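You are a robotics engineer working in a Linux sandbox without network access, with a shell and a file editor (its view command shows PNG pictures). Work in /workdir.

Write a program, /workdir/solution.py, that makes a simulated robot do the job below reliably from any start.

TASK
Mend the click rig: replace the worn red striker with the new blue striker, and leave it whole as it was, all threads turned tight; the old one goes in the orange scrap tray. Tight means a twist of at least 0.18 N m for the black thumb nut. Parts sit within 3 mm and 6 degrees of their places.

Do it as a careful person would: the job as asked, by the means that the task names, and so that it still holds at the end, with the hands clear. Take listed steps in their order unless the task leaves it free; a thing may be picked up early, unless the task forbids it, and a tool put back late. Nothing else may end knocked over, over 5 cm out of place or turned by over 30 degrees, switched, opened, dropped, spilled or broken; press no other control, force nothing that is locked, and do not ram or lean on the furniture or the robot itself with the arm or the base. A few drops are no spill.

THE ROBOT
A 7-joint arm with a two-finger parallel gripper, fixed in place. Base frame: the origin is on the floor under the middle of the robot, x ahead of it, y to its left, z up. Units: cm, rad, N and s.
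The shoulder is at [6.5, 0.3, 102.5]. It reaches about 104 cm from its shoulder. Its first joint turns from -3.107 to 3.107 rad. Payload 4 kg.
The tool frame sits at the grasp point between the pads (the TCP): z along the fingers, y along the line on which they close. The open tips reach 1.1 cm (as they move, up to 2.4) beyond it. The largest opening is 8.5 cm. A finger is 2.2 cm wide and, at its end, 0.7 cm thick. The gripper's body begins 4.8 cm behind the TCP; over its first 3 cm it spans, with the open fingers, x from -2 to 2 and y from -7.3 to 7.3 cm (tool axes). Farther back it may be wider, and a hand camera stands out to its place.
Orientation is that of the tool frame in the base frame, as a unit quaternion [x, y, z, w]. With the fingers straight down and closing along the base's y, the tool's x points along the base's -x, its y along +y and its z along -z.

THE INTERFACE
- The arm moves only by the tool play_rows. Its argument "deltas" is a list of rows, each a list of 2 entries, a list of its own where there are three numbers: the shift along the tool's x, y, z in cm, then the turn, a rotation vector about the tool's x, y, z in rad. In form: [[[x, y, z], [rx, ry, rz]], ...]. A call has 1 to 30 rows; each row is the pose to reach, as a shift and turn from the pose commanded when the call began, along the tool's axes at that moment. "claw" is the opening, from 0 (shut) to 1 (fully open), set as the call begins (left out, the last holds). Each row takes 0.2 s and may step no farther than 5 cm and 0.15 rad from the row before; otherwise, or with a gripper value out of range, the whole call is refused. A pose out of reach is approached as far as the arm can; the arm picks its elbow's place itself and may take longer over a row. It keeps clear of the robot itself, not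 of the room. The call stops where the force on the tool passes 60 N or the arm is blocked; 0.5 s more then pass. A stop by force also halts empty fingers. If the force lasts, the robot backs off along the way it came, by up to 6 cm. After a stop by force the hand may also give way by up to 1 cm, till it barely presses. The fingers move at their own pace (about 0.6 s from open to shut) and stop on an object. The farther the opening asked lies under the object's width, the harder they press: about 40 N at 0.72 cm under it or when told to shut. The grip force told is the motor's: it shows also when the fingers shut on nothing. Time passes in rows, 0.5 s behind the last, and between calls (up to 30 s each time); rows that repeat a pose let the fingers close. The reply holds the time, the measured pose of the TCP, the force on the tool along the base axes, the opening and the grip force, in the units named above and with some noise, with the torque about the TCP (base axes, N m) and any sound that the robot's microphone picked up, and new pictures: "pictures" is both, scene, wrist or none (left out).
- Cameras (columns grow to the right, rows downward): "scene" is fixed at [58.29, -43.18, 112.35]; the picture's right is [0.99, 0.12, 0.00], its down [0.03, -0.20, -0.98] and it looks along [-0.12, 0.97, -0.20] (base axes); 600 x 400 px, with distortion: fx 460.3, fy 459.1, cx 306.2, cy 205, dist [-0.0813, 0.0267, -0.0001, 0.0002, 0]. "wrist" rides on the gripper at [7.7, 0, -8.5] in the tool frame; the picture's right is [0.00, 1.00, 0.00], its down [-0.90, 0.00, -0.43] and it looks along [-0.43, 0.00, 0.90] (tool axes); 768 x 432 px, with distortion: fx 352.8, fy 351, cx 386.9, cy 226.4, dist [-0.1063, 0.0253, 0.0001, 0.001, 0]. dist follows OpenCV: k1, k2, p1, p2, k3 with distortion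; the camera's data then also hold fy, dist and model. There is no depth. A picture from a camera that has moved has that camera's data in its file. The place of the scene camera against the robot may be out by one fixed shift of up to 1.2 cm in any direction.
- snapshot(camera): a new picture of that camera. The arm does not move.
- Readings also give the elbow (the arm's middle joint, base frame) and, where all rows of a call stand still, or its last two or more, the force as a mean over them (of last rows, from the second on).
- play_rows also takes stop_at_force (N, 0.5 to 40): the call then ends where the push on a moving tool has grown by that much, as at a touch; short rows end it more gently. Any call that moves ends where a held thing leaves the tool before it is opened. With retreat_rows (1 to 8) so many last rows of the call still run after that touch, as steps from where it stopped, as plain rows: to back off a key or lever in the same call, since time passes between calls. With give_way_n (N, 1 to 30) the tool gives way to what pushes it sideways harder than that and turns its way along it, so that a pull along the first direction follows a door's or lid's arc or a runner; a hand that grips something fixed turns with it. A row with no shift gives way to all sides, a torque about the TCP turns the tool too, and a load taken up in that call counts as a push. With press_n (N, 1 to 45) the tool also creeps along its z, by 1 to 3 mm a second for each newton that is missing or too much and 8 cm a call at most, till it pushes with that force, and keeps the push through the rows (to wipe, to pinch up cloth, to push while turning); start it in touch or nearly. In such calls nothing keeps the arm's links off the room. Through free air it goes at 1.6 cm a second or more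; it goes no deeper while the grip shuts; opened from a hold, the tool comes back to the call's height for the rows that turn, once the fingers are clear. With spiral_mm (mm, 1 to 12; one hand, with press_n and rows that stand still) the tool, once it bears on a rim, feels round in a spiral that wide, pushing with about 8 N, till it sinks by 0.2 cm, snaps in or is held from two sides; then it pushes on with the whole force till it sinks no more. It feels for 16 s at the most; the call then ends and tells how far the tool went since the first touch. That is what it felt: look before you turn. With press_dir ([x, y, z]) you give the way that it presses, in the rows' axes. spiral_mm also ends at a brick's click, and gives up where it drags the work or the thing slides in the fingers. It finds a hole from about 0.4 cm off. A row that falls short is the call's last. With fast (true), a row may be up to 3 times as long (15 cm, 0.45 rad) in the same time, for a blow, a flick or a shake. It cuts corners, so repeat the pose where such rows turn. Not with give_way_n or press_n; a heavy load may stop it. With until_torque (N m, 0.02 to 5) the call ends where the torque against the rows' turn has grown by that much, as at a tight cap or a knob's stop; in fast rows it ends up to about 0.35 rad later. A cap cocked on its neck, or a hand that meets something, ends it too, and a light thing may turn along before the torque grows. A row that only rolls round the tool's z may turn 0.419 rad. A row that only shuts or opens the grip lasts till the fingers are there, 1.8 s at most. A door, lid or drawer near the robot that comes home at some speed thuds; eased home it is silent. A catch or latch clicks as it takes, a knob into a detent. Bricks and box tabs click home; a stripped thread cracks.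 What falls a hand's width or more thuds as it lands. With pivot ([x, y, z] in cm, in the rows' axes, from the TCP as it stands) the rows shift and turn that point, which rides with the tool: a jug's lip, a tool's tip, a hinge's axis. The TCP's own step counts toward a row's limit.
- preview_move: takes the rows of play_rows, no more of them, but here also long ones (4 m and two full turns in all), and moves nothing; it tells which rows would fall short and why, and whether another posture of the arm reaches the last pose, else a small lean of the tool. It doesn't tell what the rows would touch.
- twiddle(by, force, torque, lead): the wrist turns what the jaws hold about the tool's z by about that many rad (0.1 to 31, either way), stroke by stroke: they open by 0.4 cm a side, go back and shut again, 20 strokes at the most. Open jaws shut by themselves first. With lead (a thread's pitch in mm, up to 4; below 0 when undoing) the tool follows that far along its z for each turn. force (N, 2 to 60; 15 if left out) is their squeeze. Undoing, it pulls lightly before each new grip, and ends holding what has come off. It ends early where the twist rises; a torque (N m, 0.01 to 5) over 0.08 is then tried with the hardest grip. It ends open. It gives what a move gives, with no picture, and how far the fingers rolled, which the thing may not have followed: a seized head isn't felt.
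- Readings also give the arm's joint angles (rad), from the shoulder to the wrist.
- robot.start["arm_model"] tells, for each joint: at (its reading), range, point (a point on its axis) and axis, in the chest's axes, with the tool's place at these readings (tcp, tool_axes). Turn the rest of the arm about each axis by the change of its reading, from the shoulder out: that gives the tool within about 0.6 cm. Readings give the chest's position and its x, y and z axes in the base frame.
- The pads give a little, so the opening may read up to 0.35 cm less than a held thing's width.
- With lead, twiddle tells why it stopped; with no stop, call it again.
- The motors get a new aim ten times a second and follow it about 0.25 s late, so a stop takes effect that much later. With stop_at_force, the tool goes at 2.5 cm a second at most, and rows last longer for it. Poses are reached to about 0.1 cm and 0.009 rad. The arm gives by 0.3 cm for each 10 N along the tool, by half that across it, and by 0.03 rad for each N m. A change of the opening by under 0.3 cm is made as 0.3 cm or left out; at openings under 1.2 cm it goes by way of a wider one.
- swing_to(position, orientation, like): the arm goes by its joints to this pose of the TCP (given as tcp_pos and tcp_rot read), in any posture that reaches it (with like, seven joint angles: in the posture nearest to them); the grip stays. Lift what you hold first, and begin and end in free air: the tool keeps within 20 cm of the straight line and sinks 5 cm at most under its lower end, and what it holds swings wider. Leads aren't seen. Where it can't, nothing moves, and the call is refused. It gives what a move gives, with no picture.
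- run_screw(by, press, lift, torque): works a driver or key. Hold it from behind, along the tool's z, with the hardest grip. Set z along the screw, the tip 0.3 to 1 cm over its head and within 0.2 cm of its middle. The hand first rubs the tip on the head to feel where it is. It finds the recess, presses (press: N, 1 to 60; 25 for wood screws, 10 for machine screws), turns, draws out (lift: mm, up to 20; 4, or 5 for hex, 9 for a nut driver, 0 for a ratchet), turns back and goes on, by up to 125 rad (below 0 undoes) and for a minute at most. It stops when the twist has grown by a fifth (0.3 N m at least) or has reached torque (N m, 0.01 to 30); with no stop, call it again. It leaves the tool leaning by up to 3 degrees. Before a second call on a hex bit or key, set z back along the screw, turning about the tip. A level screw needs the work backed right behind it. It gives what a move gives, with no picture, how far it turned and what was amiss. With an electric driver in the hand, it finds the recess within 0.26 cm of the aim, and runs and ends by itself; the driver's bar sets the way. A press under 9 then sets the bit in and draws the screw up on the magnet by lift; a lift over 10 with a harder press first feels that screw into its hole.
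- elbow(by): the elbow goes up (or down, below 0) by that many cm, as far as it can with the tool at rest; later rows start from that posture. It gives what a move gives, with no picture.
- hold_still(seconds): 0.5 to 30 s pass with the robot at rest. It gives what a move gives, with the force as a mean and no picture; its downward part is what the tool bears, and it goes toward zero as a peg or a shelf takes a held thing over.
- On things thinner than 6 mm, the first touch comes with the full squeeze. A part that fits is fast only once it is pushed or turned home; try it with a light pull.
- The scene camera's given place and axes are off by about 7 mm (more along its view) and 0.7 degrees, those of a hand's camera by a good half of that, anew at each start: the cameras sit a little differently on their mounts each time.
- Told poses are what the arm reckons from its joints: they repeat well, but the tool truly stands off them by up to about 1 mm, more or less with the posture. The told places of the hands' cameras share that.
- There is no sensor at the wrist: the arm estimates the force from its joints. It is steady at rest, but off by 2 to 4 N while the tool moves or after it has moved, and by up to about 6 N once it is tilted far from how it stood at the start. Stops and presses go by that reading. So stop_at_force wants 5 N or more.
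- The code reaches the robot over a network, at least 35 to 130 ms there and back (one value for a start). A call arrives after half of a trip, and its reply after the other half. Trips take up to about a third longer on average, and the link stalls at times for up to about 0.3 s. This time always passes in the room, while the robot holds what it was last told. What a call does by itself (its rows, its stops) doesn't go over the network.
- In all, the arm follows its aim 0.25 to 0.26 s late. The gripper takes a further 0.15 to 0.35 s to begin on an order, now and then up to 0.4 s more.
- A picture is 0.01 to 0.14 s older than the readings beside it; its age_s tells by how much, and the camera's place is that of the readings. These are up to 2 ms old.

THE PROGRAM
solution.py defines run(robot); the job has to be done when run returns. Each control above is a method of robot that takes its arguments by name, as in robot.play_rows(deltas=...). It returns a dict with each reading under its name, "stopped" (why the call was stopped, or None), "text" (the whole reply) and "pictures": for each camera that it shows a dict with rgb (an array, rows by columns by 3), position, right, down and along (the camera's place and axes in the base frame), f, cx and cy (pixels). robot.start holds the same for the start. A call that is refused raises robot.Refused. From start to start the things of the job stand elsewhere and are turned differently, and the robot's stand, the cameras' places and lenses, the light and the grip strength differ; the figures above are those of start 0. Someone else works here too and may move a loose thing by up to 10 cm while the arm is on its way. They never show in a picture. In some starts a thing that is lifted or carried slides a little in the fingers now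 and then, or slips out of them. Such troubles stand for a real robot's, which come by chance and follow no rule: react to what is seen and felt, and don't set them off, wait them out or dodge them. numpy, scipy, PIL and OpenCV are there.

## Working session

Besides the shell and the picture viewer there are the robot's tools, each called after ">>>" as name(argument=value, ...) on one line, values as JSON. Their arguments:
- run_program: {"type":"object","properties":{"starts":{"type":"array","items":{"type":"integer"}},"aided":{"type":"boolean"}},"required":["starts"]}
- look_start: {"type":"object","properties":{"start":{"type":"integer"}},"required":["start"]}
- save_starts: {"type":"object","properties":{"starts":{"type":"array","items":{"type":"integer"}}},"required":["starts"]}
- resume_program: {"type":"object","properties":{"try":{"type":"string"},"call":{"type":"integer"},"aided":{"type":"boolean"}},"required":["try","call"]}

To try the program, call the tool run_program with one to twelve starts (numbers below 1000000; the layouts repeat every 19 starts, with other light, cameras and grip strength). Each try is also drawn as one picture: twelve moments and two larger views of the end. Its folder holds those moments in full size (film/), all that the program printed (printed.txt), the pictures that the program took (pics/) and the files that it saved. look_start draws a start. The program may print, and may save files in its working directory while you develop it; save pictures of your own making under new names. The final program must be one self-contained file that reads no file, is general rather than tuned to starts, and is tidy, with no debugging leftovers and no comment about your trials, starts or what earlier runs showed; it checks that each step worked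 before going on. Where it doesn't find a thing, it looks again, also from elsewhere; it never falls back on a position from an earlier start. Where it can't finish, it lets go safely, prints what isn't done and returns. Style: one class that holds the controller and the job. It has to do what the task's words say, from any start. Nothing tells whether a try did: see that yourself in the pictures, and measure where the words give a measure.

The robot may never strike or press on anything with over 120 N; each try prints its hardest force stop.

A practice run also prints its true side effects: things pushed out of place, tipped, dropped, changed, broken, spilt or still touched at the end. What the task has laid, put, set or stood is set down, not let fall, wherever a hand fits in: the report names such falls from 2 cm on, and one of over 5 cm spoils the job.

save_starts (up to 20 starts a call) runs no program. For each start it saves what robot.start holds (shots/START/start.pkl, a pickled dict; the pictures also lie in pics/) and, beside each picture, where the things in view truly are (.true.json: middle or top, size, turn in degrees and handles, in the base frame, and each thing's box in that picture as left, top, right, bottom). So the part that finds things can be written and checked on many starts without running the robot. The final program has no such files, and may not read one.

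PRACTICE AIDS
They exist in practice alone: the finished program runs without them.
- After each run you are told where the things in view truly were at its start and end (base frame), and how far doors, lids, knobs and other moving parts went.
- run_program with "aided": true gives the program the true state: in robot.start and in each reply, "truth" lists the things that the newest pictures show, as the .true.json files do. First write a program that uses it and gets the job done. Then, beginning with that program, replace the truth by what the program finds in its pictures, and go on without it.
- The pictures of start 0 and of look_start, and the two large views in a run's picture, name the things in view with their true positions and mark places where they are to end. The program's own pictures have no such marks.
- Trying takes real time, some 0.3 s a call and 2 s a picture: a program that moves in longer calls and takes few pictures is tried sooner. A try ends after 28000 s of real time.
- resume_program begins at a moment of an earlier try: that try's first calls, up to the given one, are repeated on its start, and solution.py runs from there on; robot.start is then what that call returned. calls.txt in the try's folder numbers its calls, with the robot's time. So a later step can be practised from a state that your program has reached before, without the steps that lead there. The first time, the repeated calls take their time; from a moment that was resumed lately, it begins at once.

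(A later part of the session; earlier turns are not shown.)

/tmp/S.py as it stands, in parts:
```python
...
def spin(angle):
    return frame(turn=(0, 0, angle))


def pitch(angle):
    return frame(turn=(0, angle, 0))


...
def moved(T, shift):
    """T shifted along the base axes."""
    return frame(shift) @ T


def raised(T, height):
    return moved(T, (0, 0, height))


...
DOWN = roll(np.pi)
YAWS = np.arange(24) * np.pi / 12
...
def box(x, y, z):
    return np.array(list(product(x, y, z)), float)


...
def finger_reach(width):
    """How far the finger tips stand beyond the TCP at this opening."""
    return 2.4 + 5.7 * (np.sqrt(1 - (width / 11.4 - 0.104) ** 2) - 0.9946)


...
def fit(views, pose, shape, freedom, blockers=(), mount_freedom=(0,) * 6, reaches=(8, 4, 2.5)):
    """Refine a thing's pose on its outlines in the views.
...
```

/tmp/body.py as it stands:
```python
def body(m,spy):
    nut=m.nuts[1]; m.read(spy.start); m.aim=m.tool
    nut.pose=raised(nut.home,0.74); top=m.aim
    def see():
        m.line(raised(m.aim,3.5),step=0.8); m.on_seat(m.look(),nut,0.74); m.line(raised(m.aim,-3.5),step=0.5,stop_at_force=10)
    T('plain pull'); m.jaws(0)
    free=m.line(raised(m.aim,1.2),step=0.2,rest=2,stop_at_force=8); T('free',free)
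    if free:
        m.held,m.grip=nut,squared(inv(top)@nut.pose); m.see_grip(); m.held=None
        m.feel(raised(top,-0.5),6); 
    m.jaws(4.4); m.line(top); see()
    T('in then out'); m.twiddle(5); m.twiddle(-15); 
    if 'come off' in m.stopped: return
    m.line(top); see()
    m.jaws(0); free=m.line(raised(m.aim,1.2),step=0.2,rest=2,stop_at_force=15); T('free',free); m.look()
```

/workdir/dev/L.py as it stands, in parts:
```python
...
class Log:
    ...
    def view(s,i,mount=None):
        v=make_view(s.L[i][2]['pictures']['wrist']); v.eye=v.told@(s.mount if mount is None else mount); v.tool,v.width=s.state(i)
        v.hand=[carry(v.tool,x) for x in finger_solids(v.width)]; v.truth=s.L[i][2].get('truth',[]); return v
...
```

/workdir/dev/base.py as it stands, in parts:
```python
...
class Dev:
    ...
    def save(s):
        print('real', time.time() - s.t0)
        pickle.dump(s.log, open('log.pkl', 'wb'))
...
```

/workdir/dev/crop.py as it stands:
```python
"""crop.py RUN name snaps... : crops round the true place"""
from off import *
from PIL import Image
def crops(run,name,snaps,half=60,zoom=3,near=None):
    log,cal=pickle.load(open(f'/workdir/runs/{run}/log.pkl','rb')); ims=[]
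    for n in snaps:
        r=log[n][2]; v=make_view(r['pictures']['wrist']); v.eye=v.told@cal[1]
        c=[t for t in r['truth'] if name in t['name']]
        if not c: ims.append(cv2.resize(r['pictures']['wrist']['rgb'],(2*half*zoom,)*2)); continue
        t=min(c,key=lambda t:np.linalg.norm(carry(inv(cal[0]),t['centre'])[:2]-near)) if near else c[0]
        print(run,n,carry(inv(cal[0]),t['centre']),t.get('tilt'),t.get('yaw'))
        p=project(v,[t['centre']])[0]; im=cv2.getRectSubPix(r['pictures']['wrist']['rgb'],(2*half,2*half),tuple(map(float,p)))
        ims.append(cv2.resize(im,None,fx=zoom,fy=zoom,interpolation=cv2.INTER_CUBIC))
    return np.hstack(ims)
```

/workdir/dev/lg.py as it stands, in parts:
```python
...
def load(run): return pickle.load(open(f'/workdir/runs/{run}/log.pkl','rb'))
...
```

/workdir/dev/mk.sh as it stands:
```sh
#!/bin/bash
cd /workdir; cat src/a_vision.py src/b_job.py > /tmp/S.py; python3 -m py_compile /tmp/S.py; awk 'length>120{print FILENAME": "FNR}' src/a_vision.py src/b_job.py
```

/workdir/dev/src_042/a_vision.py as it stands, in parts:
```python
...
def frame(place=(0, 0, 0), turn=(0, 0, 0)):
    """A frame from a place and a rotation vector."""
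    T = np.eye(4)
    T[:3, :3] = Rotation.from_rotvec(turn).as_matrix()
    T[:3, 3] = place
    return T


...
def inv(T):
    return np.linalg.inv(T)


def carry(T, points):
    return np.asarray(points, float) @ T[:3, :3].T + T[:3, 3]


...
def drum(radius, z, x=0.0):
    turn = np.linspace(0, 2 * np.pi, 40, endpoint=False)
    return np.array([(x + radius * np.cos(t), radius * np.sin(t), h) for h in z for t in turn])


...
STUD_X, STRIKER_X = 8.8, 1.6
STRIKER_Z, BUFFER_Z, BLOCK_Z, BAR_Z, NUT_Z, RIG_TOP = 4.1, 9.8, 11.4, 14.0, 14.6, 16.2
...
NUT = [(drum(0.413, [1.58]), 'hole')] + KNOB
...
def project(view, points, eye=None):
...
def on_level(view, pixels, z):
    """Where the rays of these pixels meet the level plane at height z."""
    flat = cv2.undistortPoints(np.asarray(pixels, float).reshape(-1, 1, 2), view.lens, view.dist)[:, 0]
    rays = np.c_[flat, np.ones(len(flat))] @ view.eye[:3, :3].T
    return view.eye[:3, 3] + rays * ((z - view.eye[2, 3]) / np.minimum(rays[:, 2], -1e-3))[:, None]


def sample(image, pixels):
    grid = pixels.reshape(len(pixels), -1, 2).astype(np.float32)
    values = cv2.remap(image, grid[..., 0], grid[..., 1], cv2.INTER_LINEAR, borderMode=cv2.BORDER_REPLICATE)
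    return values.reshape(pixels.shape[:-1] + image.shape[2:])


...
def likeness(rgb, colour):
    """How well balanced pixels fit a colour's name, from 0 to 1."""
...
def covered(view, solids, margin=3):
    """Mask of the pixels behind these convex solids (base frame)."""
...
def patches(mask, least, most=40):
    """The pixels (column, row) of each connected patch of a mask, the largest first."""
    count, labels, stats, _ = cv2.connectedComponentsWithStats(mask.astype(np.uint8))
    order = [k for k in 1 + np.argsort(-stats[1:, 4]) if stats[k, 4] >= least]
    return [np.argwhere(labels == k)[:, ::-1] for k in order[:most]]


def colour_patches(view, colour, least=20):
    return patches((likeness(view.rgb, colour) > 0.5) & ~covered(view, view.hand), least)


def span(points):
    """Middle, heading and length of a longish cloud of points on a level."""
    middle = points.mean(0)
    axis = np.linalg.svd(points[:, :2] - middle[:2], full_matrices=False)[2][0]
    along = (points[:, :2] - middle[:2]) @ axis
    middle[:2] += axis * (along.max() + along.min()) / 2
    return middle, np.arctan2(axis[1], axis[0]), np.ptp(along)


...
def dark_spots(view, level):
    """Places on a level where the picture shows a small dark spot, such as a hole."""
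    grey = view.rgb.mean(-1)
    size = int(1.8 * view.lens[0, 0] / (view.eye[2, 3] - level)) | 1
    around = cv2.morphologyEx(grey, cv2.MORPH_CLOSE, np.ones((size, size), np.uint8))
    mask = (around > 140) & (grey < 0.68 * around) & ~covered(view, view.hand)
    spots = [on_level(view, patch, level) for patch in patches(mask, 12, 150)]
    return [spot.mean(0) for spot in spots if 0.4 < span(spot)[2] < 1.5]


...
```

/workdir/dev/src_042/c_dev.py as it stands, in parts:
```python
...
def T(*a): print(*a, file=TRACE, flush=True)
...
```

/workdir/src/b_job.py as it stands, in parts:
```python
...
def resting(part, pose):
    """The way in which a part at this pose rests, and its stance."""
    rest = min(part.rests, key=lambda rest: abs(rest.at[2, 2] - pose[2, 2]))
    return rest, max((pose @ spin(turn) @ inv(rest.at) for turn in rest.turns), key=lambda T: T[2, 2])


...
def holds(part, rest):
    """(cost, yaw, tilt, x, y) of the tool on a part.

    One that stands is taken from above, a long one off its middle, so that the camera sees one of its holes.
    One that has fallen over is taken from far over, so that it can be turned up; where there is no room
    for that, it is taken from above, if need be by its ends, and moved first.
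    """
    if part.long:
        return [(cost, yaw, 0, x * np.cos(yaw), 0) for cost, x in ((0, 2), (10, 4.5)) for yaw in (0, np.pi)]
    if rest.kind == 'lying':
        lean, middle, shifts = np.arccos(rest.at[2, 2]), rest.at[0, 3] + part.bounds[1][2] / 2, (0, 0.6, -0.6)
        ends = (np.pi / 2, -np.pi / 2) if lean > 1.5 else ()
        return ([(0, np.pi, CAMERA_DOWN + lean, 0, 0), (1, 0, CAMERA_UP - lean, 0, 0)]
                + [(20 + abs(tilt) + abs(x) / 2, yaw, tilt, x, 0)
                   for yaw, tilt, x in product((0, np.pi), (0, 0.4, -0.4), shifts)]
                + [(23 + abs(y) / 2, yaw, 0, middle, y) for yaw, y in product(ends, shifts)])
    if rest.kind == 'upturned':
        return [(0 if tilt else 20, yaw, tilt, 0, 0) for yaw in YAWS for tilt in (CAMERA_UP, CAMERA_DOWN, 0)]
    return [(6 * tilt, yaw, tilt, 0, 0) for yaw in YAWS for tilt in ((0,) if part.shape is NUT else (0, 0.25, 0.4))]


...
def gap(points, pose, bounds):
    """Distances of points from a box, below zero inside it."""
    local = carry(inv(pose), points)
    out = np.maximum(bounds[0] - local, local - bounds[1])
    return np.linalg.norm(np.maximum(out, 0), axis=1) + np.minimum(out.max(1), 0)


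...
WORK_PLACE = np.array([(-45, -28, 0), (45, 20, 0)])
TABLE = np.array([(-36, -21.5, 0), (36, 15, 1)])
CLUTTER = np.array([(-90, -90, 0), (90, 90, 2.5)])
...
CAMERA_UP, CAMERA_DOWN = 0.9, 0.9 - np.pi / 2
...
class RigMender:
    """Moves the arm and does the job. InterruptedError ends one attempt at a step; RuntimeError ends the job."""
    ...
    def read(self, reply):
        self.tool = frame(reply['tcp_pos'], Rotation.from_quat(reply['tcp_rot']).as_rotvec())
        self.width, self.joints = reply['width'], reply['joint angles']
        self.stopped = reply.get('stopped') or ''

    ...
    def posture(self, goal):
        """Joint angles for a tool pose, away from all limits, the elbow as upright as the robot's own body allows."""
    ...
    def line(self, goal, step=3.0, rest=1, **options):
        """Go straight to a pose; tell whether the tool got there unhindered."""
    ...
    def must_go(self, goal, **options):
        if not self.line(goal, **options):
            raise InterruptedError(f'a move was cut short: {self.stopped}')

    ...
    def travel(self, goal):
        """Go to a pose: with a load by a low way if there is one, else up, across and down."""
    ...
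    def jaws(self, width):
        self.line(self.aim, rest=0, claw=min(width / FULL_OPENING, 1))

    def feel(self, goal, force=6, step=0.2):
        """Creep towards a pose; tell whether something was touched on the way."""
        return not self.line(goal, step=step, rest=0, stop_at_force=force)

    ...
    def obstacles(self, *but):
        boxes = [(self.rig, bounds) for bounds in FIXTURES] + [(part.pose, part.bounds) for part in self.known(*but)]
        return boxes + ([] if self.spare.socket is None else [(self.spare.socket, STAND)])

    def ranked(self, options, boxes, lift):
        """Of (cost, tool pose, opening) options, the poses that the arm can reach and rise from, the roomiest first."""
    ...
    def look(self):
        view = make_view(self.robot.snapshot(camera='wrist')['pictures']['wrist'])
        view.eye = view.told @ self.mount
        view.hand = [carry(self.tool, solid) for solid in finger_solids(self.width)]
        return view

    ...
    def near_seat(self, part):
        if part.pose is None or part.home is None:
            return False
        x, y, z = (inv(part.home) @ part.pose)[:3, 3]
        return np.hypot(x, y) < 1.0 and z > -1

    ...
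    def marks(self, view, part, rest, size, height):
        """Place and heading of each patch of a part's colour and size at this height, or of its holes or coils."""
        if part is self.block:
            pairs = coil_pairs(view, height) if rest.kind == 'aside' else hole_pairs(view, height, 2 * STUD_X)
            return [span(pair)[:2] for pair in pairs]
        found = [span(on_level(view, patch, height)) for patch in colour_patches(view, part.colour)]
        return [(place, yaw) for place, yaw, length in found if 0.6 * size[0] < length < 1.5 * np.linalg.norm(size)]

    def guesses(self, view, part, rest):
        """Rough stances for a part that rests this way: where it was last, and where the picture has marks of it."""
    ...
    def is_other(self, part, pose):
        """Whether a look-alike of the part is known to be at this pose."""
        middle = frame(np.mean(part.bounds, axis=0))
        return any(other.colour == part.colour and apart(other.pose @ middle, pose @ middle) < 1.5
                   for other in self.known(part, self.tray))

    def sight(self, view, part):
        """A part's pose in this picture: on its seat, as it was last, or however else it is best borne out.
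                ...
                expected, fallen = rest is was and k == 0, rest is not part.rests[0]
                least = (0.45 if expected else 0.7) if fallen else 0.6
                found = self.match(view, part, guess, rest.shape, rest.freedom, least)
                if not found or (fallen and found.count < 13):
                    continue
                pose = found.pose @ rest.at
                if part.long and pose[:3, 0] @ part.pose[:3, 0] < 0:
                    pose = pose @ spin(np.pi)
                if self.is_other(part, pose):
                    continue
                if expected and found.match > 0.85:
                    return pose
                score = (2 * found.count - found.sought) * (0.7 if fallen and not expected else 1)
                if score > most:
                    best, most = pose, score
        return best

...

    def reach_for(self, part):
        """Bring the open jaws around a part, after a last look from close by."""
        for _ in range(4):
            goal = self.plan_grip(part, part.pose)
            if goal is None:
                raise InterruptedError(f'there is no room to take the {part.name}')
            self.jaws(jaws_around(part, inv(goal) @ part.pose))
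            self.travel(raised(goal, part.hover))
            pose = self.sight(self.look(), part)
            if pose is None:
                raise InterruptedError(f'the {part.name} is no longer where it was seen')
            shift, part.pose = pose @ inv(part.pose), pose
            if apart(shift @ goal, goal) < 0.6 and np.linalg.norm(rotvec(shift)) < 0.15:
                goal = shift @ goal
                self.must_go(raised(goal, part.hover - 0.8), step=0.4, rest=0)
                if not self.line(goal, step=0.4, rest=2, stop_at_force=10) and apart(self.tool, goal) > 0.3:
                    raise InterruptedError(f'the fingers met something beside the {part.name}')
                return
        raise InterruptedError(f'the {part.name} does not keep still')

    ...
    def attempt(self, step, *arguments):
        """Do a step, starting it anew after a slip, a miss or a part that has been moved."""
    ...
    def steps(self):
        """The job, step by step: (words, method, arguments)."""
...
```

```bash
cd /workdir/dev; cat > t20.py <<'E'
from crop import *
a=crops('042_start105','thumb',[110,114,134,138],near=(17.9,-11.5))
b=crops('042_start107','thumb',[90,94,114,118],near=(13.7,-6.7))
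Image.fromarray(np.vstack([a,b])).save('/tmp/a.png')
E
python3 t20.py
```

```text
042_start105 110 [ 17.75 -11.88   1.06] 42 10.0
042_start105 114 [ 17.75 -11.88   1.06] 42 10.0
042_start105 134 [ 17.75 -11.88   1.06] 42 10.0
042_start105 138 [ 17.75 -11.88   1.06] 42 10.0
042_start107 90 [13.67 -6.75  0.82] 180 -3.0
042_start107 94 [13.67 -6.75  0.82] 180 -3.0
042_start107 114 [13.67 -6.75  0.82] 180 -3.0
042_start107 118 [13.67 -6.75  0.82] 180 -3.0
```

View /tmp/a.png

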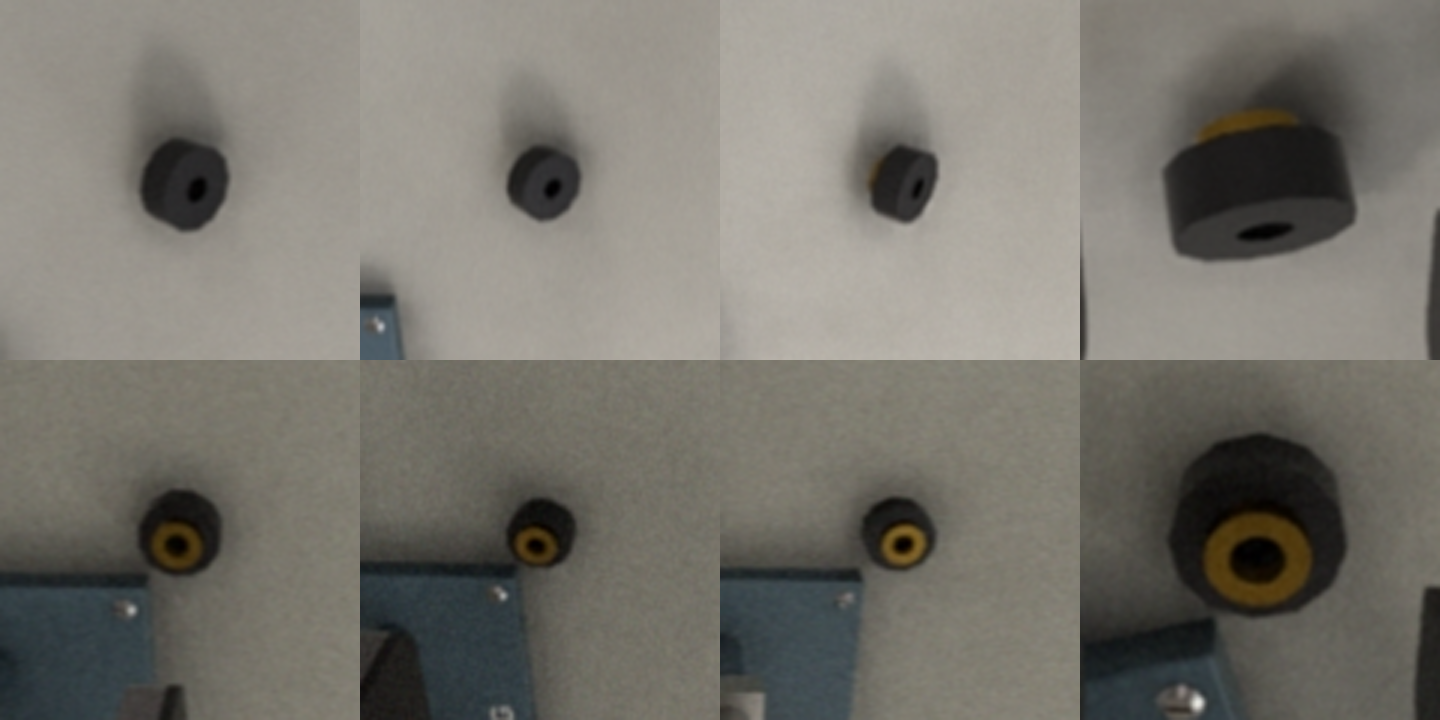

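```bash
cd /workdir; python3 - <<'E'
p='src/a_vision.py'; s=open(p).read()
def sub(a,b):
    global s
    assert s.count(a)==1,(s.count(a),a); s=s.replace(a,b)
sub('''def span(points):''','''def knob_patches(view, level):
    """Dark patches with their small holes filled, cut loose from any thin dark edges that they touch."""
    size = int(0.9 * view.lens[0, 0] / (view.eye[2, 3] - level)) | 1
    light = (likeness(view.rgb, 'black') < 0.5).astype(np.uint8)
    _, labels, stats, _ = cv2.connectedComponentsWithStats(light, connectivity=4)
    dark = ((labels == 0) | (stats[labels, 4] < 4 * size ** 2)) & ~covered(view, view.hand)
    disc = cv2.getStructuringElement(cv2.MORPH_ELLIPSE, (size, size))
    return patches(cv2.morphologyEx(dark.astype(np.uint8), cv2.MORPH_OPEN, disc), 20)


def span(points):''')
open(p,'w').write(s)
p='src/b_job.py'; s=open(p).read()
sub('''        found = [span(on_level(view, patch, height)) for patch in colour_patches(view, part.colour)]
''','''        seen = knob_patches(view, height) if part.shape is NUT else colour_patches(view, part.colour)
        found = [span(on_level(view, patch, height)) for patch in seen]
''')
open(p,'w').write(s)
E
dev/mk.sh; cd dev; cat > t21.py <<'E'
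from off import *
import re
def check(run,snaps,near,last,was=None):
    log,cal=pickle.load(open(f'/workdir/runs/{run}/log.pkl','rb'))
    m=RigMender(SimpleNamespace(start=log[0][2])); m.rig,m.mount=cal
    for part, place in ((m.nuts[0], (-STUD_X, 0, NUT_Z)),(m.nuts[1], (STUD_X, 0, NUT_Z)),(m.bar, (0, 0, BAR_Z)), (m.block, (0, 0, BLOCK_Z))):
        part.pose=part.home=m.rig@frame(place)
    m.nuts[0].pose=m.rig@frame((-24,-11.5,0))
    nut=m.nuts[1]; nut.pose=m.rig@frame(last)
    for n in snaps:
        r=log[n][2]; m.read(r); m.robot.snapshot=lambda camera:r; v=m.look(); t0=time.time()
        p=m.sight(v,nut)
        t=min([t for t in r['truth'] if 'thumb' in t['name']],key=lambda t:np.linalg.norm(carry(inv(cal[0]),t['centre'])[:2]-near))
        if p is None: print(run,n,None); continue
        nut.pose=p
        print(run,n,resting(nut,p)[0].kind,f'up {p[2,2]:.2f}', 'err',m.rig[:3,:3].T@(carry(p,(0,0,.78))-t['centre']),'axis',np.degrees(np.arctan2(p[1,2],p[0,2])).round(1),t['tilt'],f'{time.time()-t0:.1f}s')
check('042_start105',[110,114,118,122,126,130,134,138,144],(17.9,-11.5),(17.96,-11.43,3.55))
for n in (110,114,134,138): check('042_start105',[n],(17.9,-11.5),(17.96,-11.43,3.55))
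check('042_start107',[90,94,114,118,124,128],(13.7,-6.7),(16.82,-10.06,3.48))
for n in (90,94,114,118): check('042_start107',[n],(13.7,-6.7),(16.82,-10.06,3.48))
E
python3 t21.py
```

```text
Traceback (most recent call last):
  File "/workdir/dev/t21.py", line 17, in <module>
    check('042_start105',[110,114,118,122,126,130,134,138,144],(17.9,-11.5),(17.96,-11.43,3.55))
    ~~~~~^^^^^^^^^^^^^^^^^^^^^^^^^^^^^^^^^^^^^^^^^^^^^^^^^^^^^^^^^^^^^^^^^^^^^^^^^^^^^^^^^^^^^^^
  File "/workdir/dev/t21.py", line 11, in check
    r=log[n][2]; m.read(r); m.robot.snapshot=lambda camera:r; v=m.look(); t0=time.time()
                 ~~~~~~^^^
  File "/tmp/S.py", line 623, in read
    self.tool = frame(reply['tcp_pos'], Rotation.from_quat(reply['tcp_rot']).as_rotvec())
                      ~~~~~^^^^^^^^^^^
KeyError: 'tcp_pos'
```

```bash
cd /workdir/dev; sed -i "s/r=log\[n\]\[2\]; m.read(r);/r=log[n][2]; m.read(next(e[2] for e in log[n::-1] if 'tcp_pos' in e[2]));/" t21.py; python3 t21.py
```

```text
042_start105 110 lying up 0.75 err [-0.04  0.    0.  ] axis -146.5 42 2.2s
042_start105 114 lying up 0.75 err [ 0.   -0.03  0.  ] axis -146.6 42 0.2s
042_start105 118 lying up 0.75 err [-0.06 -0.01  0.  ] axis -143.9 42 0.2s
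042_start105 122 lying up 0.75 err [-0.02 -0.04  0.  ] axis -143.9 42 0.3s
042_start105 126 lying up 0.75 err [-0.13 -0.03  0.  ] axis -141.6 42 0.3s
042_start105 130 lying up 0.75 err [-0.14 -0.06  0.  ] axis -139.6 42 0.3s
042_start105 134 lying up 0.75 err [-0.08  0.02  0.  ] axis -141.2 42 0.2sTraceback (most recent call last):
  File "/workdir/dev/t21.py", line 17, in <module>
    check('042_start105',[110,114,118,122,126,130,134,138,144],(17.9,-11.5),(17.96,-11.43,3.55))
    ~~~~~^^^^^^^^^^^^^^^^^^^^^^^^^^^^^^^^^^^^^^^^^^^^^^^^^^^^^^^^^^^^^^^^^^^^^^^^^^^^^^^^^^^^^^^
  File "/workdir/dev/t21.py", line 12, in check
    p=m.sight(v,nut)
  File "/tmp/S.py", line 1007, in sight
    guesses = sorted(self.guesses(view, part, rest), key=lambda guess: round(apart(guess, last), 2))
  File "/tmp/S.py", line 979, in guesses
    for place, yaw in self.marks(view, part, rest, size, level + body[:, 2].mean()):
                      ~~~~~~~~~~^^^^^^^^^^^^^^^^^^^^^^^^^^^^^^^^^^^^^^^^^^^^^^^^^^^
  File "/tmp/S.py", line 964, in marks
    seen = knob_patches(view, height) if part.shape is NUT else colour_patches(view, part.colour)
           ~~~~~~~~~~~~^^^^^^^^^^^^^^
  File "/tmp/S.py", line 246, in knob_patches
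    disc = cv2.getStructuringElement(cv2.MORPH_ELLIPSE, (size, size))
cv2.error: OpenCV(4.12.0) /io/opencv/modules/imgproc/src/filterengine.hpp:367: error: (-215:Assertion failed) anchor.inside(Rect(0, 0, ksize.width, ksize.height)) in function 'normalizeAnchor'
```

```bash
cd /workdir; python3 - <<'E'
p='src/a_vision.py'; s=open(p).read()
def sub(a,b):
    global s
    assert s.count(a)==1,(s.count(a),a); s=s.replace(a,b)
sub("size = int(0.9 * view.lens[0, 0] / (view.eye[2, 3] - level)) | 1","size = in_pixels(view, 0.9, level)")
sub("size = int(1.8 * view.lens[0, 0] / (view.eye[2, 3] - level)) | 1","size = in_pixels(view, 1.8, level)")
sub('''def sample(image, pixels):''','''def in_pixels(view, length, level):
    """A length on a level under the camera, as an odd number of pixels."""
    return int(length * view.lens[0, 0] / max(view.eye[2, 3] - level, 8)) | 1


def sample(image, pixels):''')
open(p,'w').write(s)
E
dev/mk.sh; cd dev; python3 t21.py
```

```text
042_start105 110 lying up 0.75 err [-0.04  0.    0.  ] axis -146.5 42 2.2s
042_start105 114 lying up 0.75 err [ 0.   -0.03  0.  ] axis -146.6 42 0.2s
042_start105 118 lying up 0.75 err [-0.06 -0.01  0.  ] axis -143.9 42 0.2s
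042_start105 122 lying up 0.75 err [-0.02 -0.04  0.  ] axis -143.9 42 0.2s
042_start105 126 lying up 0.75 err [-0.13 -0.03  0.  ] axis -141.6 42 0.2s
042_start105 130 lying up 0.75 err [-0.14 -0.06  0.  ] axis -139.6 42 0.2s
042_start105 134 lying up 0.75 err [-0.08  0.02  0.  ] axis -141.2 42 0.2s
042_start105 138 lying up 0.75 err [-0.06 -0.01  0.  ] axis -141.2 42 0.2s
042_start105 144 lying up 0.75 err [-0.09 -0.01  0.  ] axis -142.9 42 0.2s
042_start105 110 lying up 0.75 err [-0.04  0.    0.  ] axis -146.5 42 1.4s
042_start105 114 lying up 0.75 err [ 0.01 -0.03  0.  ] axis -147.6 42 4.8s
042_start105 134 lying up 0.75 err [-0.07  0.01  0.  ] axis -143.3 42 5.1s
042_start105 138 lying up 0.75 err [-0.05 -0.01  0.  ] axis -141.2 42 5.5s
042_start107 90 None
042_start107 94 None
042_start107 114 standing up 1.00 err [ 0.21  0.08 -0.04] axis 0.0 180 8.4s
042_start107 118 None
042_start107 124 standing up 1.00 err [ 0.14  0.02 -0.04] axis 0.0 180 0.2s
042_start107 128 None
042_start107 90 None
042_start107 94 None
042_start107 114 standing up 1.00 err [ 0.21  0.08 -0.04] axis 0.0 180 7.2s
042_start107 118 None
```

```bash
cd /workdir/dev; cat > t22.py <<'E'
from off import *
from PIL import Image
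log,cal=pickle.load(open(f'/workdir/runs/042_start107/log.pkl','rb'))
m=RigMender(SimpleNamespace(start=log[0][2])); m.rig,m.mount=cal
nut=m.nuts[1]; nut.home=m.rig@frame((8.8,0,NUT_Z)); nut.pose=m.rig@frame((16.82,-10.06,3.48)); ims=[]
for n in (90,94,114,118):
    r=log[n][2]; m.read(next(e[2] for e in log[n::-1] if 'tcp_pos' in e[2])); m.robot.snapshot=lambda camera:r; v=m.look()
    im=np.clip(v.rgb,0,255).astype(np.uint8).copy(); k=likeness(v.rgb,'black')>0.5; im[k]=(0,0,255)
    for p in knob_patches(v,75.6): im[p[:,1],p[:,0]]=(255,0,0)
    ims.append(im)
    true=m.rig@frame((13.67,-6.75,0)); rest=nut.rests[2]
    f=fit([v],true,rest.shape,rest.freedom,reaches=(12,6,3,2.5)); print(n,f.match,f.count,f.sought,(inv(m.rig)@f.pose)[:3,3], [ (inv(m.rig)@g)[:2,3] for g in m.guesses(v,nut,rest)])
Image.fromarray(np.vstack([np.hstack(ims[:2]),np.hstack(ims[2:])])).save('/tmp/a.png')
E
python3 t22.py
```

```text
90 0.9375 45 48 [13.77 -6.74  0.  ] [array([13.05, -5.52])]
94 0.7906976744186046 34 43 [13.74 -6.74  0.  ] [array([-0.11, -2.17]), array([ 39.2, -26.1]), array([ 0.83, -2.56])]
114 0.8636363636363636 38 44 [13.74 -6.74  0.  ] [array([-2.02,  3.4 ]), array([13.8 , -6.65]), array([12.17,  7.84]), array([-1.15,  3.38])]
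118 0.8241758241758241 75 91 [13.76 -6.74  0.  ] [array([13.08, -5.67])]
```

View /tmp/a.png

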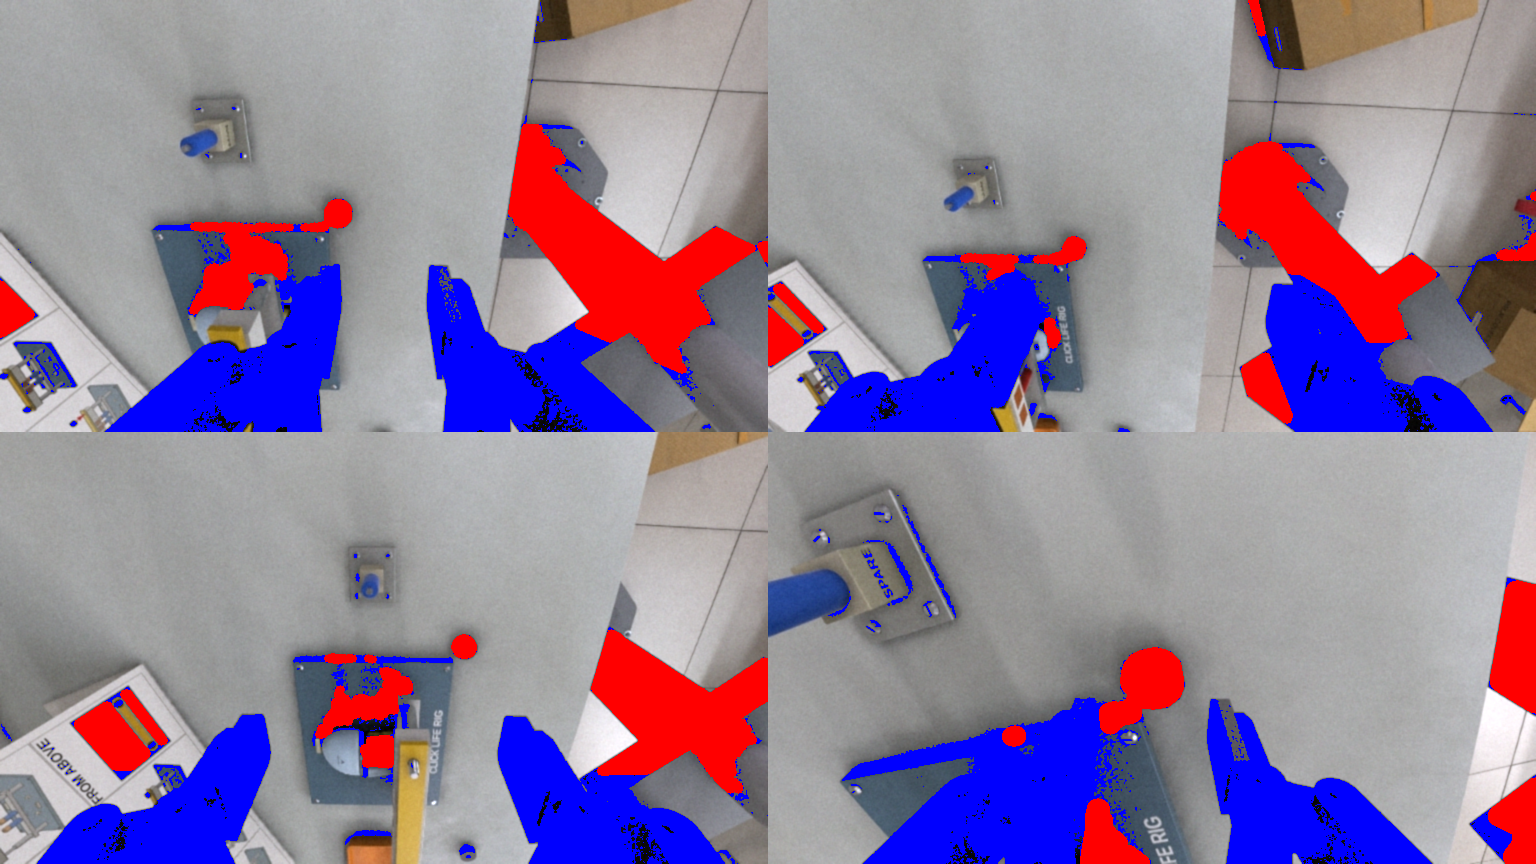

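```bash
cd /workdir; python3 - <<'E'
p='src/a_vision.py'; s=open(p).read()
def sub(a,b):
    global s
    assert s.count(a)==1,(s.count(a),a); s=s.replace(a,b)
a=s.index('def knob_patches'); b=s.index('def span(points)')
s=s[:a]+'''def knob_patches(view, level):
    """Dark patches with their small holes filled, as they are and cut loose from narrow dark edges that they touch."""
    size = in_pixels(view, 1.9, level)
    light = (likeness(view.rgb, 'black') < 0.5).astype(np.uint8)
    _, labels, stats, _ = cv2.connectedComponentsWithStats(light, connectivity=4)
    dark = ((labels == 0) | (stats[labels, 4] < size ** 2)) & ~covered(view, view.hand)
    disc = cv2.getStructuringElement(cv2.MORPH_ELLIPSE, (size, size))
    cores = cv2.morphologyEx(dark.astype(np.uint8), cv2.MORPH_OPEN, disc) > 0
    return patches(cores, 20) + [patch for patch in patches(dark, 20) if cores[patch[:, 1], patch[:, 0]].mean() < 0.8]


def shows_collar(view, pose):
    """Whether brass is seen where a nut at this pose would have its black top."""
    top = sample(view.rgb, project(view, carry(pose, drum(0.6, [1.58]))))
    return pose[2, 2] > 0.5 and likeness(top, 'brass').mean() > 0.3


'''+s[b:]
open(p,'w').write(s)
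p='src/b_job.py'; s=open(p).read()
sub("                if self.is_other(part, pose):\n","                if self.is_other(part, pose) or (part.shape is NUT and shows_collar(view, pose)):\n")
open(p,'w').write(s)
E
dev/mk.sh; cd dev; python3 t21.py; ls ../runs | wc -l; ls ../runs | tr '\n' ' ' | tail -c 1500
```

```text
042_start105 110 lying up 0.75 err [-0.05  0.    0.  ] axis -145.7 42 3.8s
042_start105 114 lying up 0.75 err [ 0.   -0.03  0.  ] axis -146.5 42 0.3s
042_start105 118 lying up 0.75 err [-0.06 -0.01  0.  ] axis -143.8 42 0.3s
042_start105 122 lying up 0.75 err [-0.02 -0.04  0.  ] axis -143.8 42 0.3s
042_start105 126 lying up 0.75 err [-0.13 -0.03  0.  ] axis -141.6 42 0.3s
042_start105 130 lying up 0.75 err [-0.14 -0.06  0.  ] axis -139.5 42 0.4s
042_start105 134 lying up 0.75 err [-0.08  0.02  0.  ] axis -141.3 42 0.3s
042_start105 138 lying up 0.75 err [-0.06 -0.01  0.  ] axis -141.1 42 0.3s
042_start105 144 lying up 0.75 err [-0.09 -0.01  0.  ] axis -142.9 42 0.2s
042_start105 110 lying up 0.75 err [-0.05  0.    0.  ] axis -145.7 42 2.9s
042_start105 114 lying up 0.75 err [ 0.01 -0.03  0.  ] axis -147.7 42 6.5s
042_start105 134 lying up 0.75 err [-0.08  0.    0.  ] axis -142.9 42 5.4s
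042_start105 138 lying up 0.75 err [-0.06 -0.01  0.  ] axis -141.3 42 6.1s
042_start107 90 upturned up -1.00 err [ 0.09  0.01 -0.02] axis -45.0 180 1.7s
042_start107 94 upturned up -1.00 err [ 0.06  0.01 -0.02] axis -45.0 180 4.9s
042_start107 114 upturned up -1.00 err [ 0.07  0.01 -0.02] axis -45.0 180 0.2s
042_start107 118 upturned up -1.00 err [ 0.08  0.01 -0.02] axis -45.0 180 10.1s
042_start107 124 upturned up -1.00 err [ 0.08  0.02 -0.02] axis -45.0 180 0.3s
042_start107 128 upturned up -1.00 err [ 0.09  0.   -0.02] axis -45.0 180 10.5s
042_start107 90 upturned up -1.00 err [ 0.09  0.01 -0.02] axis -45.0 180 3.1s
042_start107 94 upturned up -1.00 err [ 0.06  0.01 -0.02] axis -45.0 180 7.9s
042_start107 114 upturned up -1.00 err [ 0.07  0.01 -0.02] axis -45.0 180 8.2s
042_start107 118 upturned up -1.00 err [ 0.08  0.01 -0.02] axis -45.0 180 10.4s
163
17_start313 018_start100 018_start101 018_start102 018_start103 018_start104 018_start105 018_start106 018_start107 018_start108 018_start109 018_start110 018_start111 019_start102 020_start418 020_start419 020_start420 020_start421 020_start422 020_start423 020_start424 020_start425 020_start426 020_start427 020_start430 020_start433 021_start0 022_start513 022_start516 022_start517 022_start523 022_start525 022_start527 022_start529 022_start531 023_start600 023_start601 023_start602 023_start603 023_start604 023_start605 023_start606 023_start607 023_start608 023_start609 023_start610 023_start611 025_start607 026_start607 027_start603 028_start603 029_start10 029_start100 029_start138 029_start607 029_start8 031_start1011 031_start1012 031_start1025 031_start1049 031_start1068 031_start1101 031_start1107 031_start1120 031_start138 031_start607 032_start10 032_start1025 032_start1044 032_start1049 032_start1068 032_start1069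 032_start1107 032_start1120 032_start607 033_start700 033_start701 033_start702 033_start703 033_start704 033_start705 033_start706 033_start707 033_start708 033_start709 033_start710 033_start711 034_start18 034_start4 035_start702 035_start800 035_start801 035_start802 035_start803 035_start804 035_start805 035_start806 035_start807 035_start808 035_start809 035_start816 036_start803 037_start803 038_start803 039_start808 040_start808 041_start804 042_start100 042_start101 042_start105 042_start107 042_start109 042_start111 042_start112 042_start115 
```

```bash
cd /workdir; python3 - <<'E'
p='src/b_job.py'; s=open(p).read()
def sub(a,b):
    global s
    assert s.count(a)==1,(s.count(a),a); s=s.replace(a,b)
sub('''        lean, middle, shifts = np.arccos(rest.at[2, 2]), rest.at[0, 3] + part.bounds[1][2] / 2, (0, 0.6, -0.6)
        ends = (np.pi / 2, -np.pi / 2) if lean > 1.5 else ()
        return ([(0, np.pi, CAMERA_DOWN + lean, 0, 0), (1, 0, CAMERA_UP - lean, 0, 0)]
                + [(20 + abs(tilt) + abs(x) / 2, yaw, tilt, x, 0)
                   for yaw, tilt, x in product((0, np.pi), (0, 0.4, -0.4), shifts)]
                + [(23 + abs(y) / 2, yaw, 0, middle, y) for yaw, y in product(ends, shifts)])
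''','''        lean, middle = np.arccos(rest.at[2, 2]), rest.at[0, 3] + part.bounds[1][2] / 2
        ends, tilts, shifts = (np.pi / 2, -np.pi / 2) if lean > 1.5 else (), (0, 0.4, -0.4), (0, 0.6, -0.6)
        return ([(0, np.pi, CAMERA_DOWN + lean, 0, 0), (1, 0, CAMERA_UP - lean, 0, 0)]
                + [(20 + abs(tilt) + abs(x) / 2, yaw, tilt, x, 0) for yaw, tilt, x in product((0, np.pi), tilts, shifts)]
                + [(23 + abs(tilt) + abs(y) / 2, yaw, tilt, middle, y) for yaw, tilt, y in product(ends, tilts, shifts)])
''')
sub('''    def reach_for(self, part):
''','''    def draw_out(self, part):
        """Press the shut finger tips on a part that the jaws have no room around, and slide it towards open table."""
        points, boxes = carry(part.pose, box(*np.linspace(*part.bounds, 5).T)), self.obstacles(part)

        def crowding(shift):
            beyond_edge = max(gap(points + shift, self.rig, TABLE + [[0], [0, 0, 9]]).max(), 0)
            return beyond_edge + sum(np.exp(-gap(points + shift * share, *entry).min() / 2)
                                     for share in (0.3, 1) for entry in boxes[1:])

        shift = min((carry(spin(yaw), (4, 0, 0)) for yaw in YAWS), key=crowding)
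        top = *points.mean(0)[:2], points[:, 2].max()
        options = [(10 * abs(tilt), frame(top, (0, 0, yaw)) @ DOWN @ pitch(tilt)
                    @ frame((np.sign(tilt), 0, -finger_reach(0))), 0) for yaw in YAWS for tilt in (0, 0.4, -0.4)]
        goal = next((goal for goal in self.ranked(options, boxes, 3) if self.posture(moved(goal, shift)) is not None), None)
        if goal is None:
            raise InterruptedError(f'there is no room to reach the {part.name}')
        self.jaws(0)
        self.travel(raised(goal, 3))
        if self.feel(raised(goal, -0.6)):
            self.line(raised(self.aim, -0.2))
            self.line(moved(self.aim, shift), step=0.3, stop_at_force=25)
        self.must_go(raised(self.aim, 3), step=0.8)
        part.pose = moved(part.pose, shift)

    def reach_for(self, part):
''')
sub('''            if goal is None:
                raise InterruptedError(f'there is no room to take the {part.name}')
''','''            if goal is None:
                if not self.near_seat(part):
                    self.draw_out(part)
                raise InterruptedError(f'there was no room to take the {part.name}')
''')
sub("TABLE + [[0], [0, 0, 9]]","TABLE")
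sub("TABLE = np.array([(-36, -21.5, 0), (36, 15, 1)])","TABLE = np.array([(-36, -21.5, -1), (36, 15, 9)])")
open(p,'w').write(s)
E
dev/mk.sh; grep -n "=== step\|DROP\|!!!" runs/042_start112/trace.txt | head -30;  grep -n "=== step\|DROP\|!!!" runs/042_start115/trace.txt | head -30; grep -n "=== step\|DROP\|!!!" runs/042_start105/trace.txt | head -12; grep -n "=== step\|DROP\|!!!" runs/042_start107/trace.txt | head -12
```

```text
src/b_job.py: 64
src/b_job.py: 65
src/b_job.py: 801
1:DROPS {8: 19.4763187489586, 11: 23.392311143518416, 9: 4.206621693834684}
2:=== step 0 g  call 0
66:=== step 1 take_off left thumb nut call 34
115:=== step 2 take_off right thumb nut call 62
153:=== step 3 take_off clamp bar call 86
188:=== step 4 take_off coil block call 107
223:=== step 5 tell_strikers  call 128
228:=== step 6 take_off buffer call 132
265:=== step 7 scrap worn striker call 155
316:=== step 8 put_on new striker call 186
347:>>> DROP new striker [ 7.37 -7.27  3.9 ]
350:!!! seat: the new striker slipped out of the fingers
450:=== step 9 put_on buffer call 244
474:>>> DROP buffer [-13.58 -10.19   3.53]
477:!!! seat: the buffer slipped out of the fingers
548:=== step 10 put_on coil block call 287
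594:=== step 11 put_on clamp bar call 312
622:>>> DROP clamp bar [ 0.04 -3.81 14.93]
625:!!! seat: the clamp bar slipped out of the fingers
642:!!! pick: there is no room to take the clamp bar
653:!!! pick: there is no room to take the clamp bar
664:!!! pick: there is no room to take the clamp bar
675:!!! pick: there is no room to take the clamp bar
686:!!! pick: there is no room to take the clamp bar
1:DROPS {7: 6.408722117516216, 11: 3.8975135308282183, 6: 28.13763411880701}
2:=== step 0 g  call 0
66:=== step 1 take_off left thumb nut call 34
103:=== step 2 take_off right thumb nut call 57
141:=== step 3 take_off clamp bar call 81
176:=== step 4 take_off coil block call 102
211:=== step 5 tell_strikers  call 123
216:=== step 6 take_off buffer call 127
253:=== step 7 scrap worn striker call 150
288:>>> DROP worn striker [-1.98 -0.43 10.45]
396:!!! pick: there is no room to take the worn striker
398:!!! refused play_rows: 1.0035294117647058 is not a number from 0 to 1
1:DROPS {2: 23.769815490579052, 8: 18.22381010470022, 1: 19.261335621320484}
2:=== step 0 g  call 0
58:=== step 1 take_off left thumb nut call 35
93:>>> DROP left thumb nut [-15.56  -7.47   3.48]
96:!!! park: the left thumb nut slipped out of the fingers
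221:=== step 2 take_off right thumb nut call 84
249:>>> DROP right thumb nut [ 17.96 -11.43   3.55]
252:!!! park: the right thumb nut slipped out of the fingers
605:!!! pick: the right thumb nut is no longer where it was seen
853:!!! pick: the right thumb nut is no longer where it was seen
1153:!!! pick: the right thumb nut is no longer where it was seen
1499:!!! pick: the right thumb nut is no longer where it was seen
1:DROPS {2: 22.99186583282859, 12: 7.831371369554828, 10: 10.937545266604133}
2:=== step 0 g  call 0
67:=== step 1 take_off left thumb nut call 37
163:=== step 2 take_off right thumb nut call 64
191:>>> DROP right thumb nut [ 16.82 -10.06   3.48]
194:!!! park: the right thumb nut slipped out of the fingers
519:!!! pick: the right thumb nut is no longer where it was seen
576:!!! pick: the right thumb nut is no longer where it was seen
632:!!! pick: the right thumb nut is no longer where it was seen
684:!!! pick: the right thumb nut is no longer where it was seen
738:!!! pick: the right thumb nut is no longer where it was seen
```

```bash
cd /workdir; sed -n 620,645p runs/042_start112/trace.txt | cut -c1-220; echo; grep -v "fit m" runs/042_start115/trace.txt | sed -n '/DROP worn/,$p' | cut -c1-200 | head -70
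```

```text
[328] play_ t=886.2 [  1.97 -18.49   6.05] y-0.2 w=2.4 Fz=-1.0  
[329] play_ t=889.0 [ 2.02 -3.79 17.48] y-0.2 w=2.4 Fz=-2.3  
>>> DROP clamp bar [ 0.04 -3.81 14.93]
[330] play_ t=890.8 [ 1.97 -0.02 21.24] y-0.2 w=3.01 Fz=-0.3 claw=0.35 heard: thud
[331] play_ t=891.9 [ 1.98 -0.02 21.21] y-0.2 w=1.73 Fz=1.0 claw=0.20 
!!! seat: the clamp bar slipped out of the fingers
--- regroup 
[332] play_ t=893.1 [ 1.97 -0.02 21.21] y-0.2 w=3.39 Fz=1.1 claw=0.40 
[333] play_ t=894.7 [ 2.    0.03 23.23] y-0.2 w=3.39 Fz=-0.3 stop_at_force=20.00 
--- find clamp bar
[334] swing t=895.8 [ 2.05 -0.03 24.01] y-0.2 w=3.39 Fz=-2.4  
[335] hold_ t=896.9 [ 2.01 -0.02 23.96] y-0.2 w=3.39 Fz=-1.1 seconds=0.50 
[336] snap wrist
      fit m0.00 n0
    on_seat clamp bar None
      fit m0.00 n0
    on_seat clamp bar None
      fit m0.09 n22
    on_seat clamp bar None
      fit m0.94 n151
    sight clamp bar standing [ 0.53 -7.56  0.  ] y4.6 up1.000 
--- pick clamp bar
!!! pick: there is no room to take the clamp bar
--- regroup 
[337] play_ t=897.9 [ 2.01 -0.02 23.97] y-0.2 w=3.39 Fz=-1.3 claw=0.40 
[338] play_ t=899.5 [ 2.04 -0.02 25.98] y-0.2 w=3.39 Fz=0.0 stop_at_force=20.00 

>>> DROP worn striker [-1.98 -0.43 10.45]
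[171] play_ t=640.8 [-5.75 -4.58 15.86] y6.2 w=2.24 Fz=-1.4 claw=0.26 
[172] play_ t=642.0 [-5.72 -4.59 15.83] y6.2 w=0.0 Fz=-1.5 claw=0.00 
--- regroup 
[173] play_ t=643.3 [-5.72 -4.59 15.83] y6.2 w=3.41 Fz=-1.5 claw=0.40 
[174] play_ t=644.9 [-5.71 -4.58 17.84] y6.2 w=3.41 Fz=-1.8 stop_at_force=20.00 
--- find scrap tray
[175] play_ t=645.9 [-5.72 -4.58 22.73] y6.2 w=3.41 Fz=-2.0  
[176] swing t=647.8 [-24.15   4.13  24.01] y0.2 w=3.41 Fz=-0.9  
[177] hold_ t=648.8 [-24.1    4.1   23.97] y0.2 w=3.41 Fz=-1.9 seconds=0.50 
[178] snap wrist
    sight scrap tray standing [-26.15   4.09   0.  ] y0.0 up1.000 err [-0.16  0.17  0.02] tilt 0
[179] snap wrist
--- find worn striker
[180] swing t=651.3 [-2.84 -4.12 23.97] y0.2 w=3.41 Fz=-0.3  
[181] hold_ t=652.3 [-2.86 -4.09 23.95] y0.2 w=3.41 Fz=-0.1 seconds=0.50 
[182] snap wrist
    sight worn striker None
[183] swing t=654.6 [ 4.17 -9.04 28.97] y0.2 w=3.41 Fz=-2.5  
[184] play_ t=656.1 [ 4.14 -9.05 28.95] y0.2 w=8.53 Fz=-0.6 claw=1.00 
[185] hold_ t=657.2 [ 4.14 -9.05 28.95] y0.2 w=8.53 Fz=-0.6 seconds=0.50 
[186] snap wrist
    sight worn striker None
[187] swing t=658.9 [-8.04 -5.94 29.01] y0.2 w=8.53 Fz=-0.5  
[188] play_ t=659.6 [-8.05 -5.9  28.97] y0.2 w=8.53 Fz=-0.9 claw=1.00 
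[189] hold_ t=660.7 [-8.05 -5.9  28.98] y0.2 w=8.53 Fz=-0.9 seconds=0.50 
[190] snap wrist
    sight worn striker None
[191] swing t=663.6 [-7.95  5.96 29.06] y0.2 w=8.53 Fz=-0.8  
[192] play_ t=664.3 [-7.96  5.97 29.03] y0.2 w=8.53 Fz=-0.8 claw=1.00 
[193] hold_ t=665.4 [-7.96  5.97 29.03] y0.2 w=8.53 Fz=-0.8 seconds=0.50 
[194] snap wrist
    sight worn striker None
[195] swing t=667.5 [ 8.06 -6.02 29.01] y0.2 w=8.53 Fz=-0.9  
[196] play_ t=668.3 [ 8.04 -6.   29.02] y0.2 w=8.53 Fz=-0.9 claw=1.00 
[197] hold_ t=669.3 [ 8.04 -6.   29.01] y0.2 w=8.53 Fz=-0.9 seconds=0.50 
[198] snap wrist
    sight worn striker None
[199] swing t=671.7 [ -7.99 -17.05  29.  ] y0.2 w=8.53 Fz=-0.4  
[200] play_ t=672.5 [ -7.98 -17.04  28.98] y0.2 w=8.53 Fz=-0.6 claw=1.00 
[201] hold_ t=673.5 [ -7.98 -17.04  28.98] y0.2 w=8.53 Fz=-0.6 seconds=0.50 
[202] snap wrist
    sight worn striker None
[203] swing t=677.3 [ 8.05  5.98 28.94] y0.2 w=8.53 Fz=-0.6  
[204] play_ t=678.0 [ 8.02  5.98 28.98] y0.2 w=8.53 Fz=-0.5 claw=1.00 
[205] hold_ t=679.1 [ 8.02  5.98 28.98] y0.2 w=8.53 Fz=-0.6 seconds=0.50 
[206] snap wrist
    sight worn striker None
[207] swing t=682.3 [  8.01 -17.1   28.99] y0.0 w=8.53 Fz=-1.7  
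[208] play_ t=683.0 [  8.01 -17.05  28.99] y0.2 w=8.53 Fz=-1.6 claw=1.00 
[209] hold_ t=684.1 [  8.01 -17.05  28.98] y0.2 w=8.53 Fz=-1.8 seconds=0.50 
[210] snap wrist
    sight worn striker None
[211] swing t=687.3 [-24.05  -5.97  29.04] y0.2 w=8.53 Fz=-2.6  
[212] play_ t=688.1 [-24.    -5.96  29.02] y0.2 w=8.53 Fz=-2.6 claw=1.00 
[213] hold_ t=689.1 [-24.    -5.96  29.03] y0.2 w=8.53 Fz=-2.5 seconds=0.50 
[214] snap wrist
    sight worn striker None
[215] swing t=691.1 [-23.95   6.02  29.01] y0.2 w=8.53 Fz=-0.7  
[216] play_ t=691.9 [-23.95   6.    29.01] y0.2 w=8.53 Fz=-0.5 claw=1.00 
[217] hold_ t=693.0 [-23.95   6.    29.02] y0.2 w=8.53 Fz=-0.5 seconds=0.50 
[218] snap wrist
    sight worn striker None
[219] swing t=695.8 [-23.93 -17.08  29.05] y0.2 w=8.53 Fz=-2.0  
[220] play_ t=696.5 [-23.94 -17.04  29.05] y0.2 w=8.53 Fz=-1.9 claw=1.00 
[221] hold_ t=697.6 [-23.94 -17.04  29.05] y0.2 w=8.53 Fz=-2.0 seconds=0.50 
[222] snap wrist
    sight worn striker None
[223] swing t=701.5 [24.01 -6.03 28.99] y0.2 w=8.53 Fz=-0.3  
[224] play_ t=702.3 [24.   -6.04 29.  ] y0.2 w=8.53 Fz=-0.4 claw=1.00 
```

```bash
cd /workdir; cat > dev/r112.py <<'E'
def body(m, spy):
    m.read(spy.start); m.aim = m.tool; m.bar.pose = m.rig @ frame((0, -4, 14))
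    for words, step, args in m.steps()[11:12]: m.attempt(step, *args); print(words)
E
cd dev; python3 res.py 042_start112 11 r112.py
```

```text
resume at call 312
```

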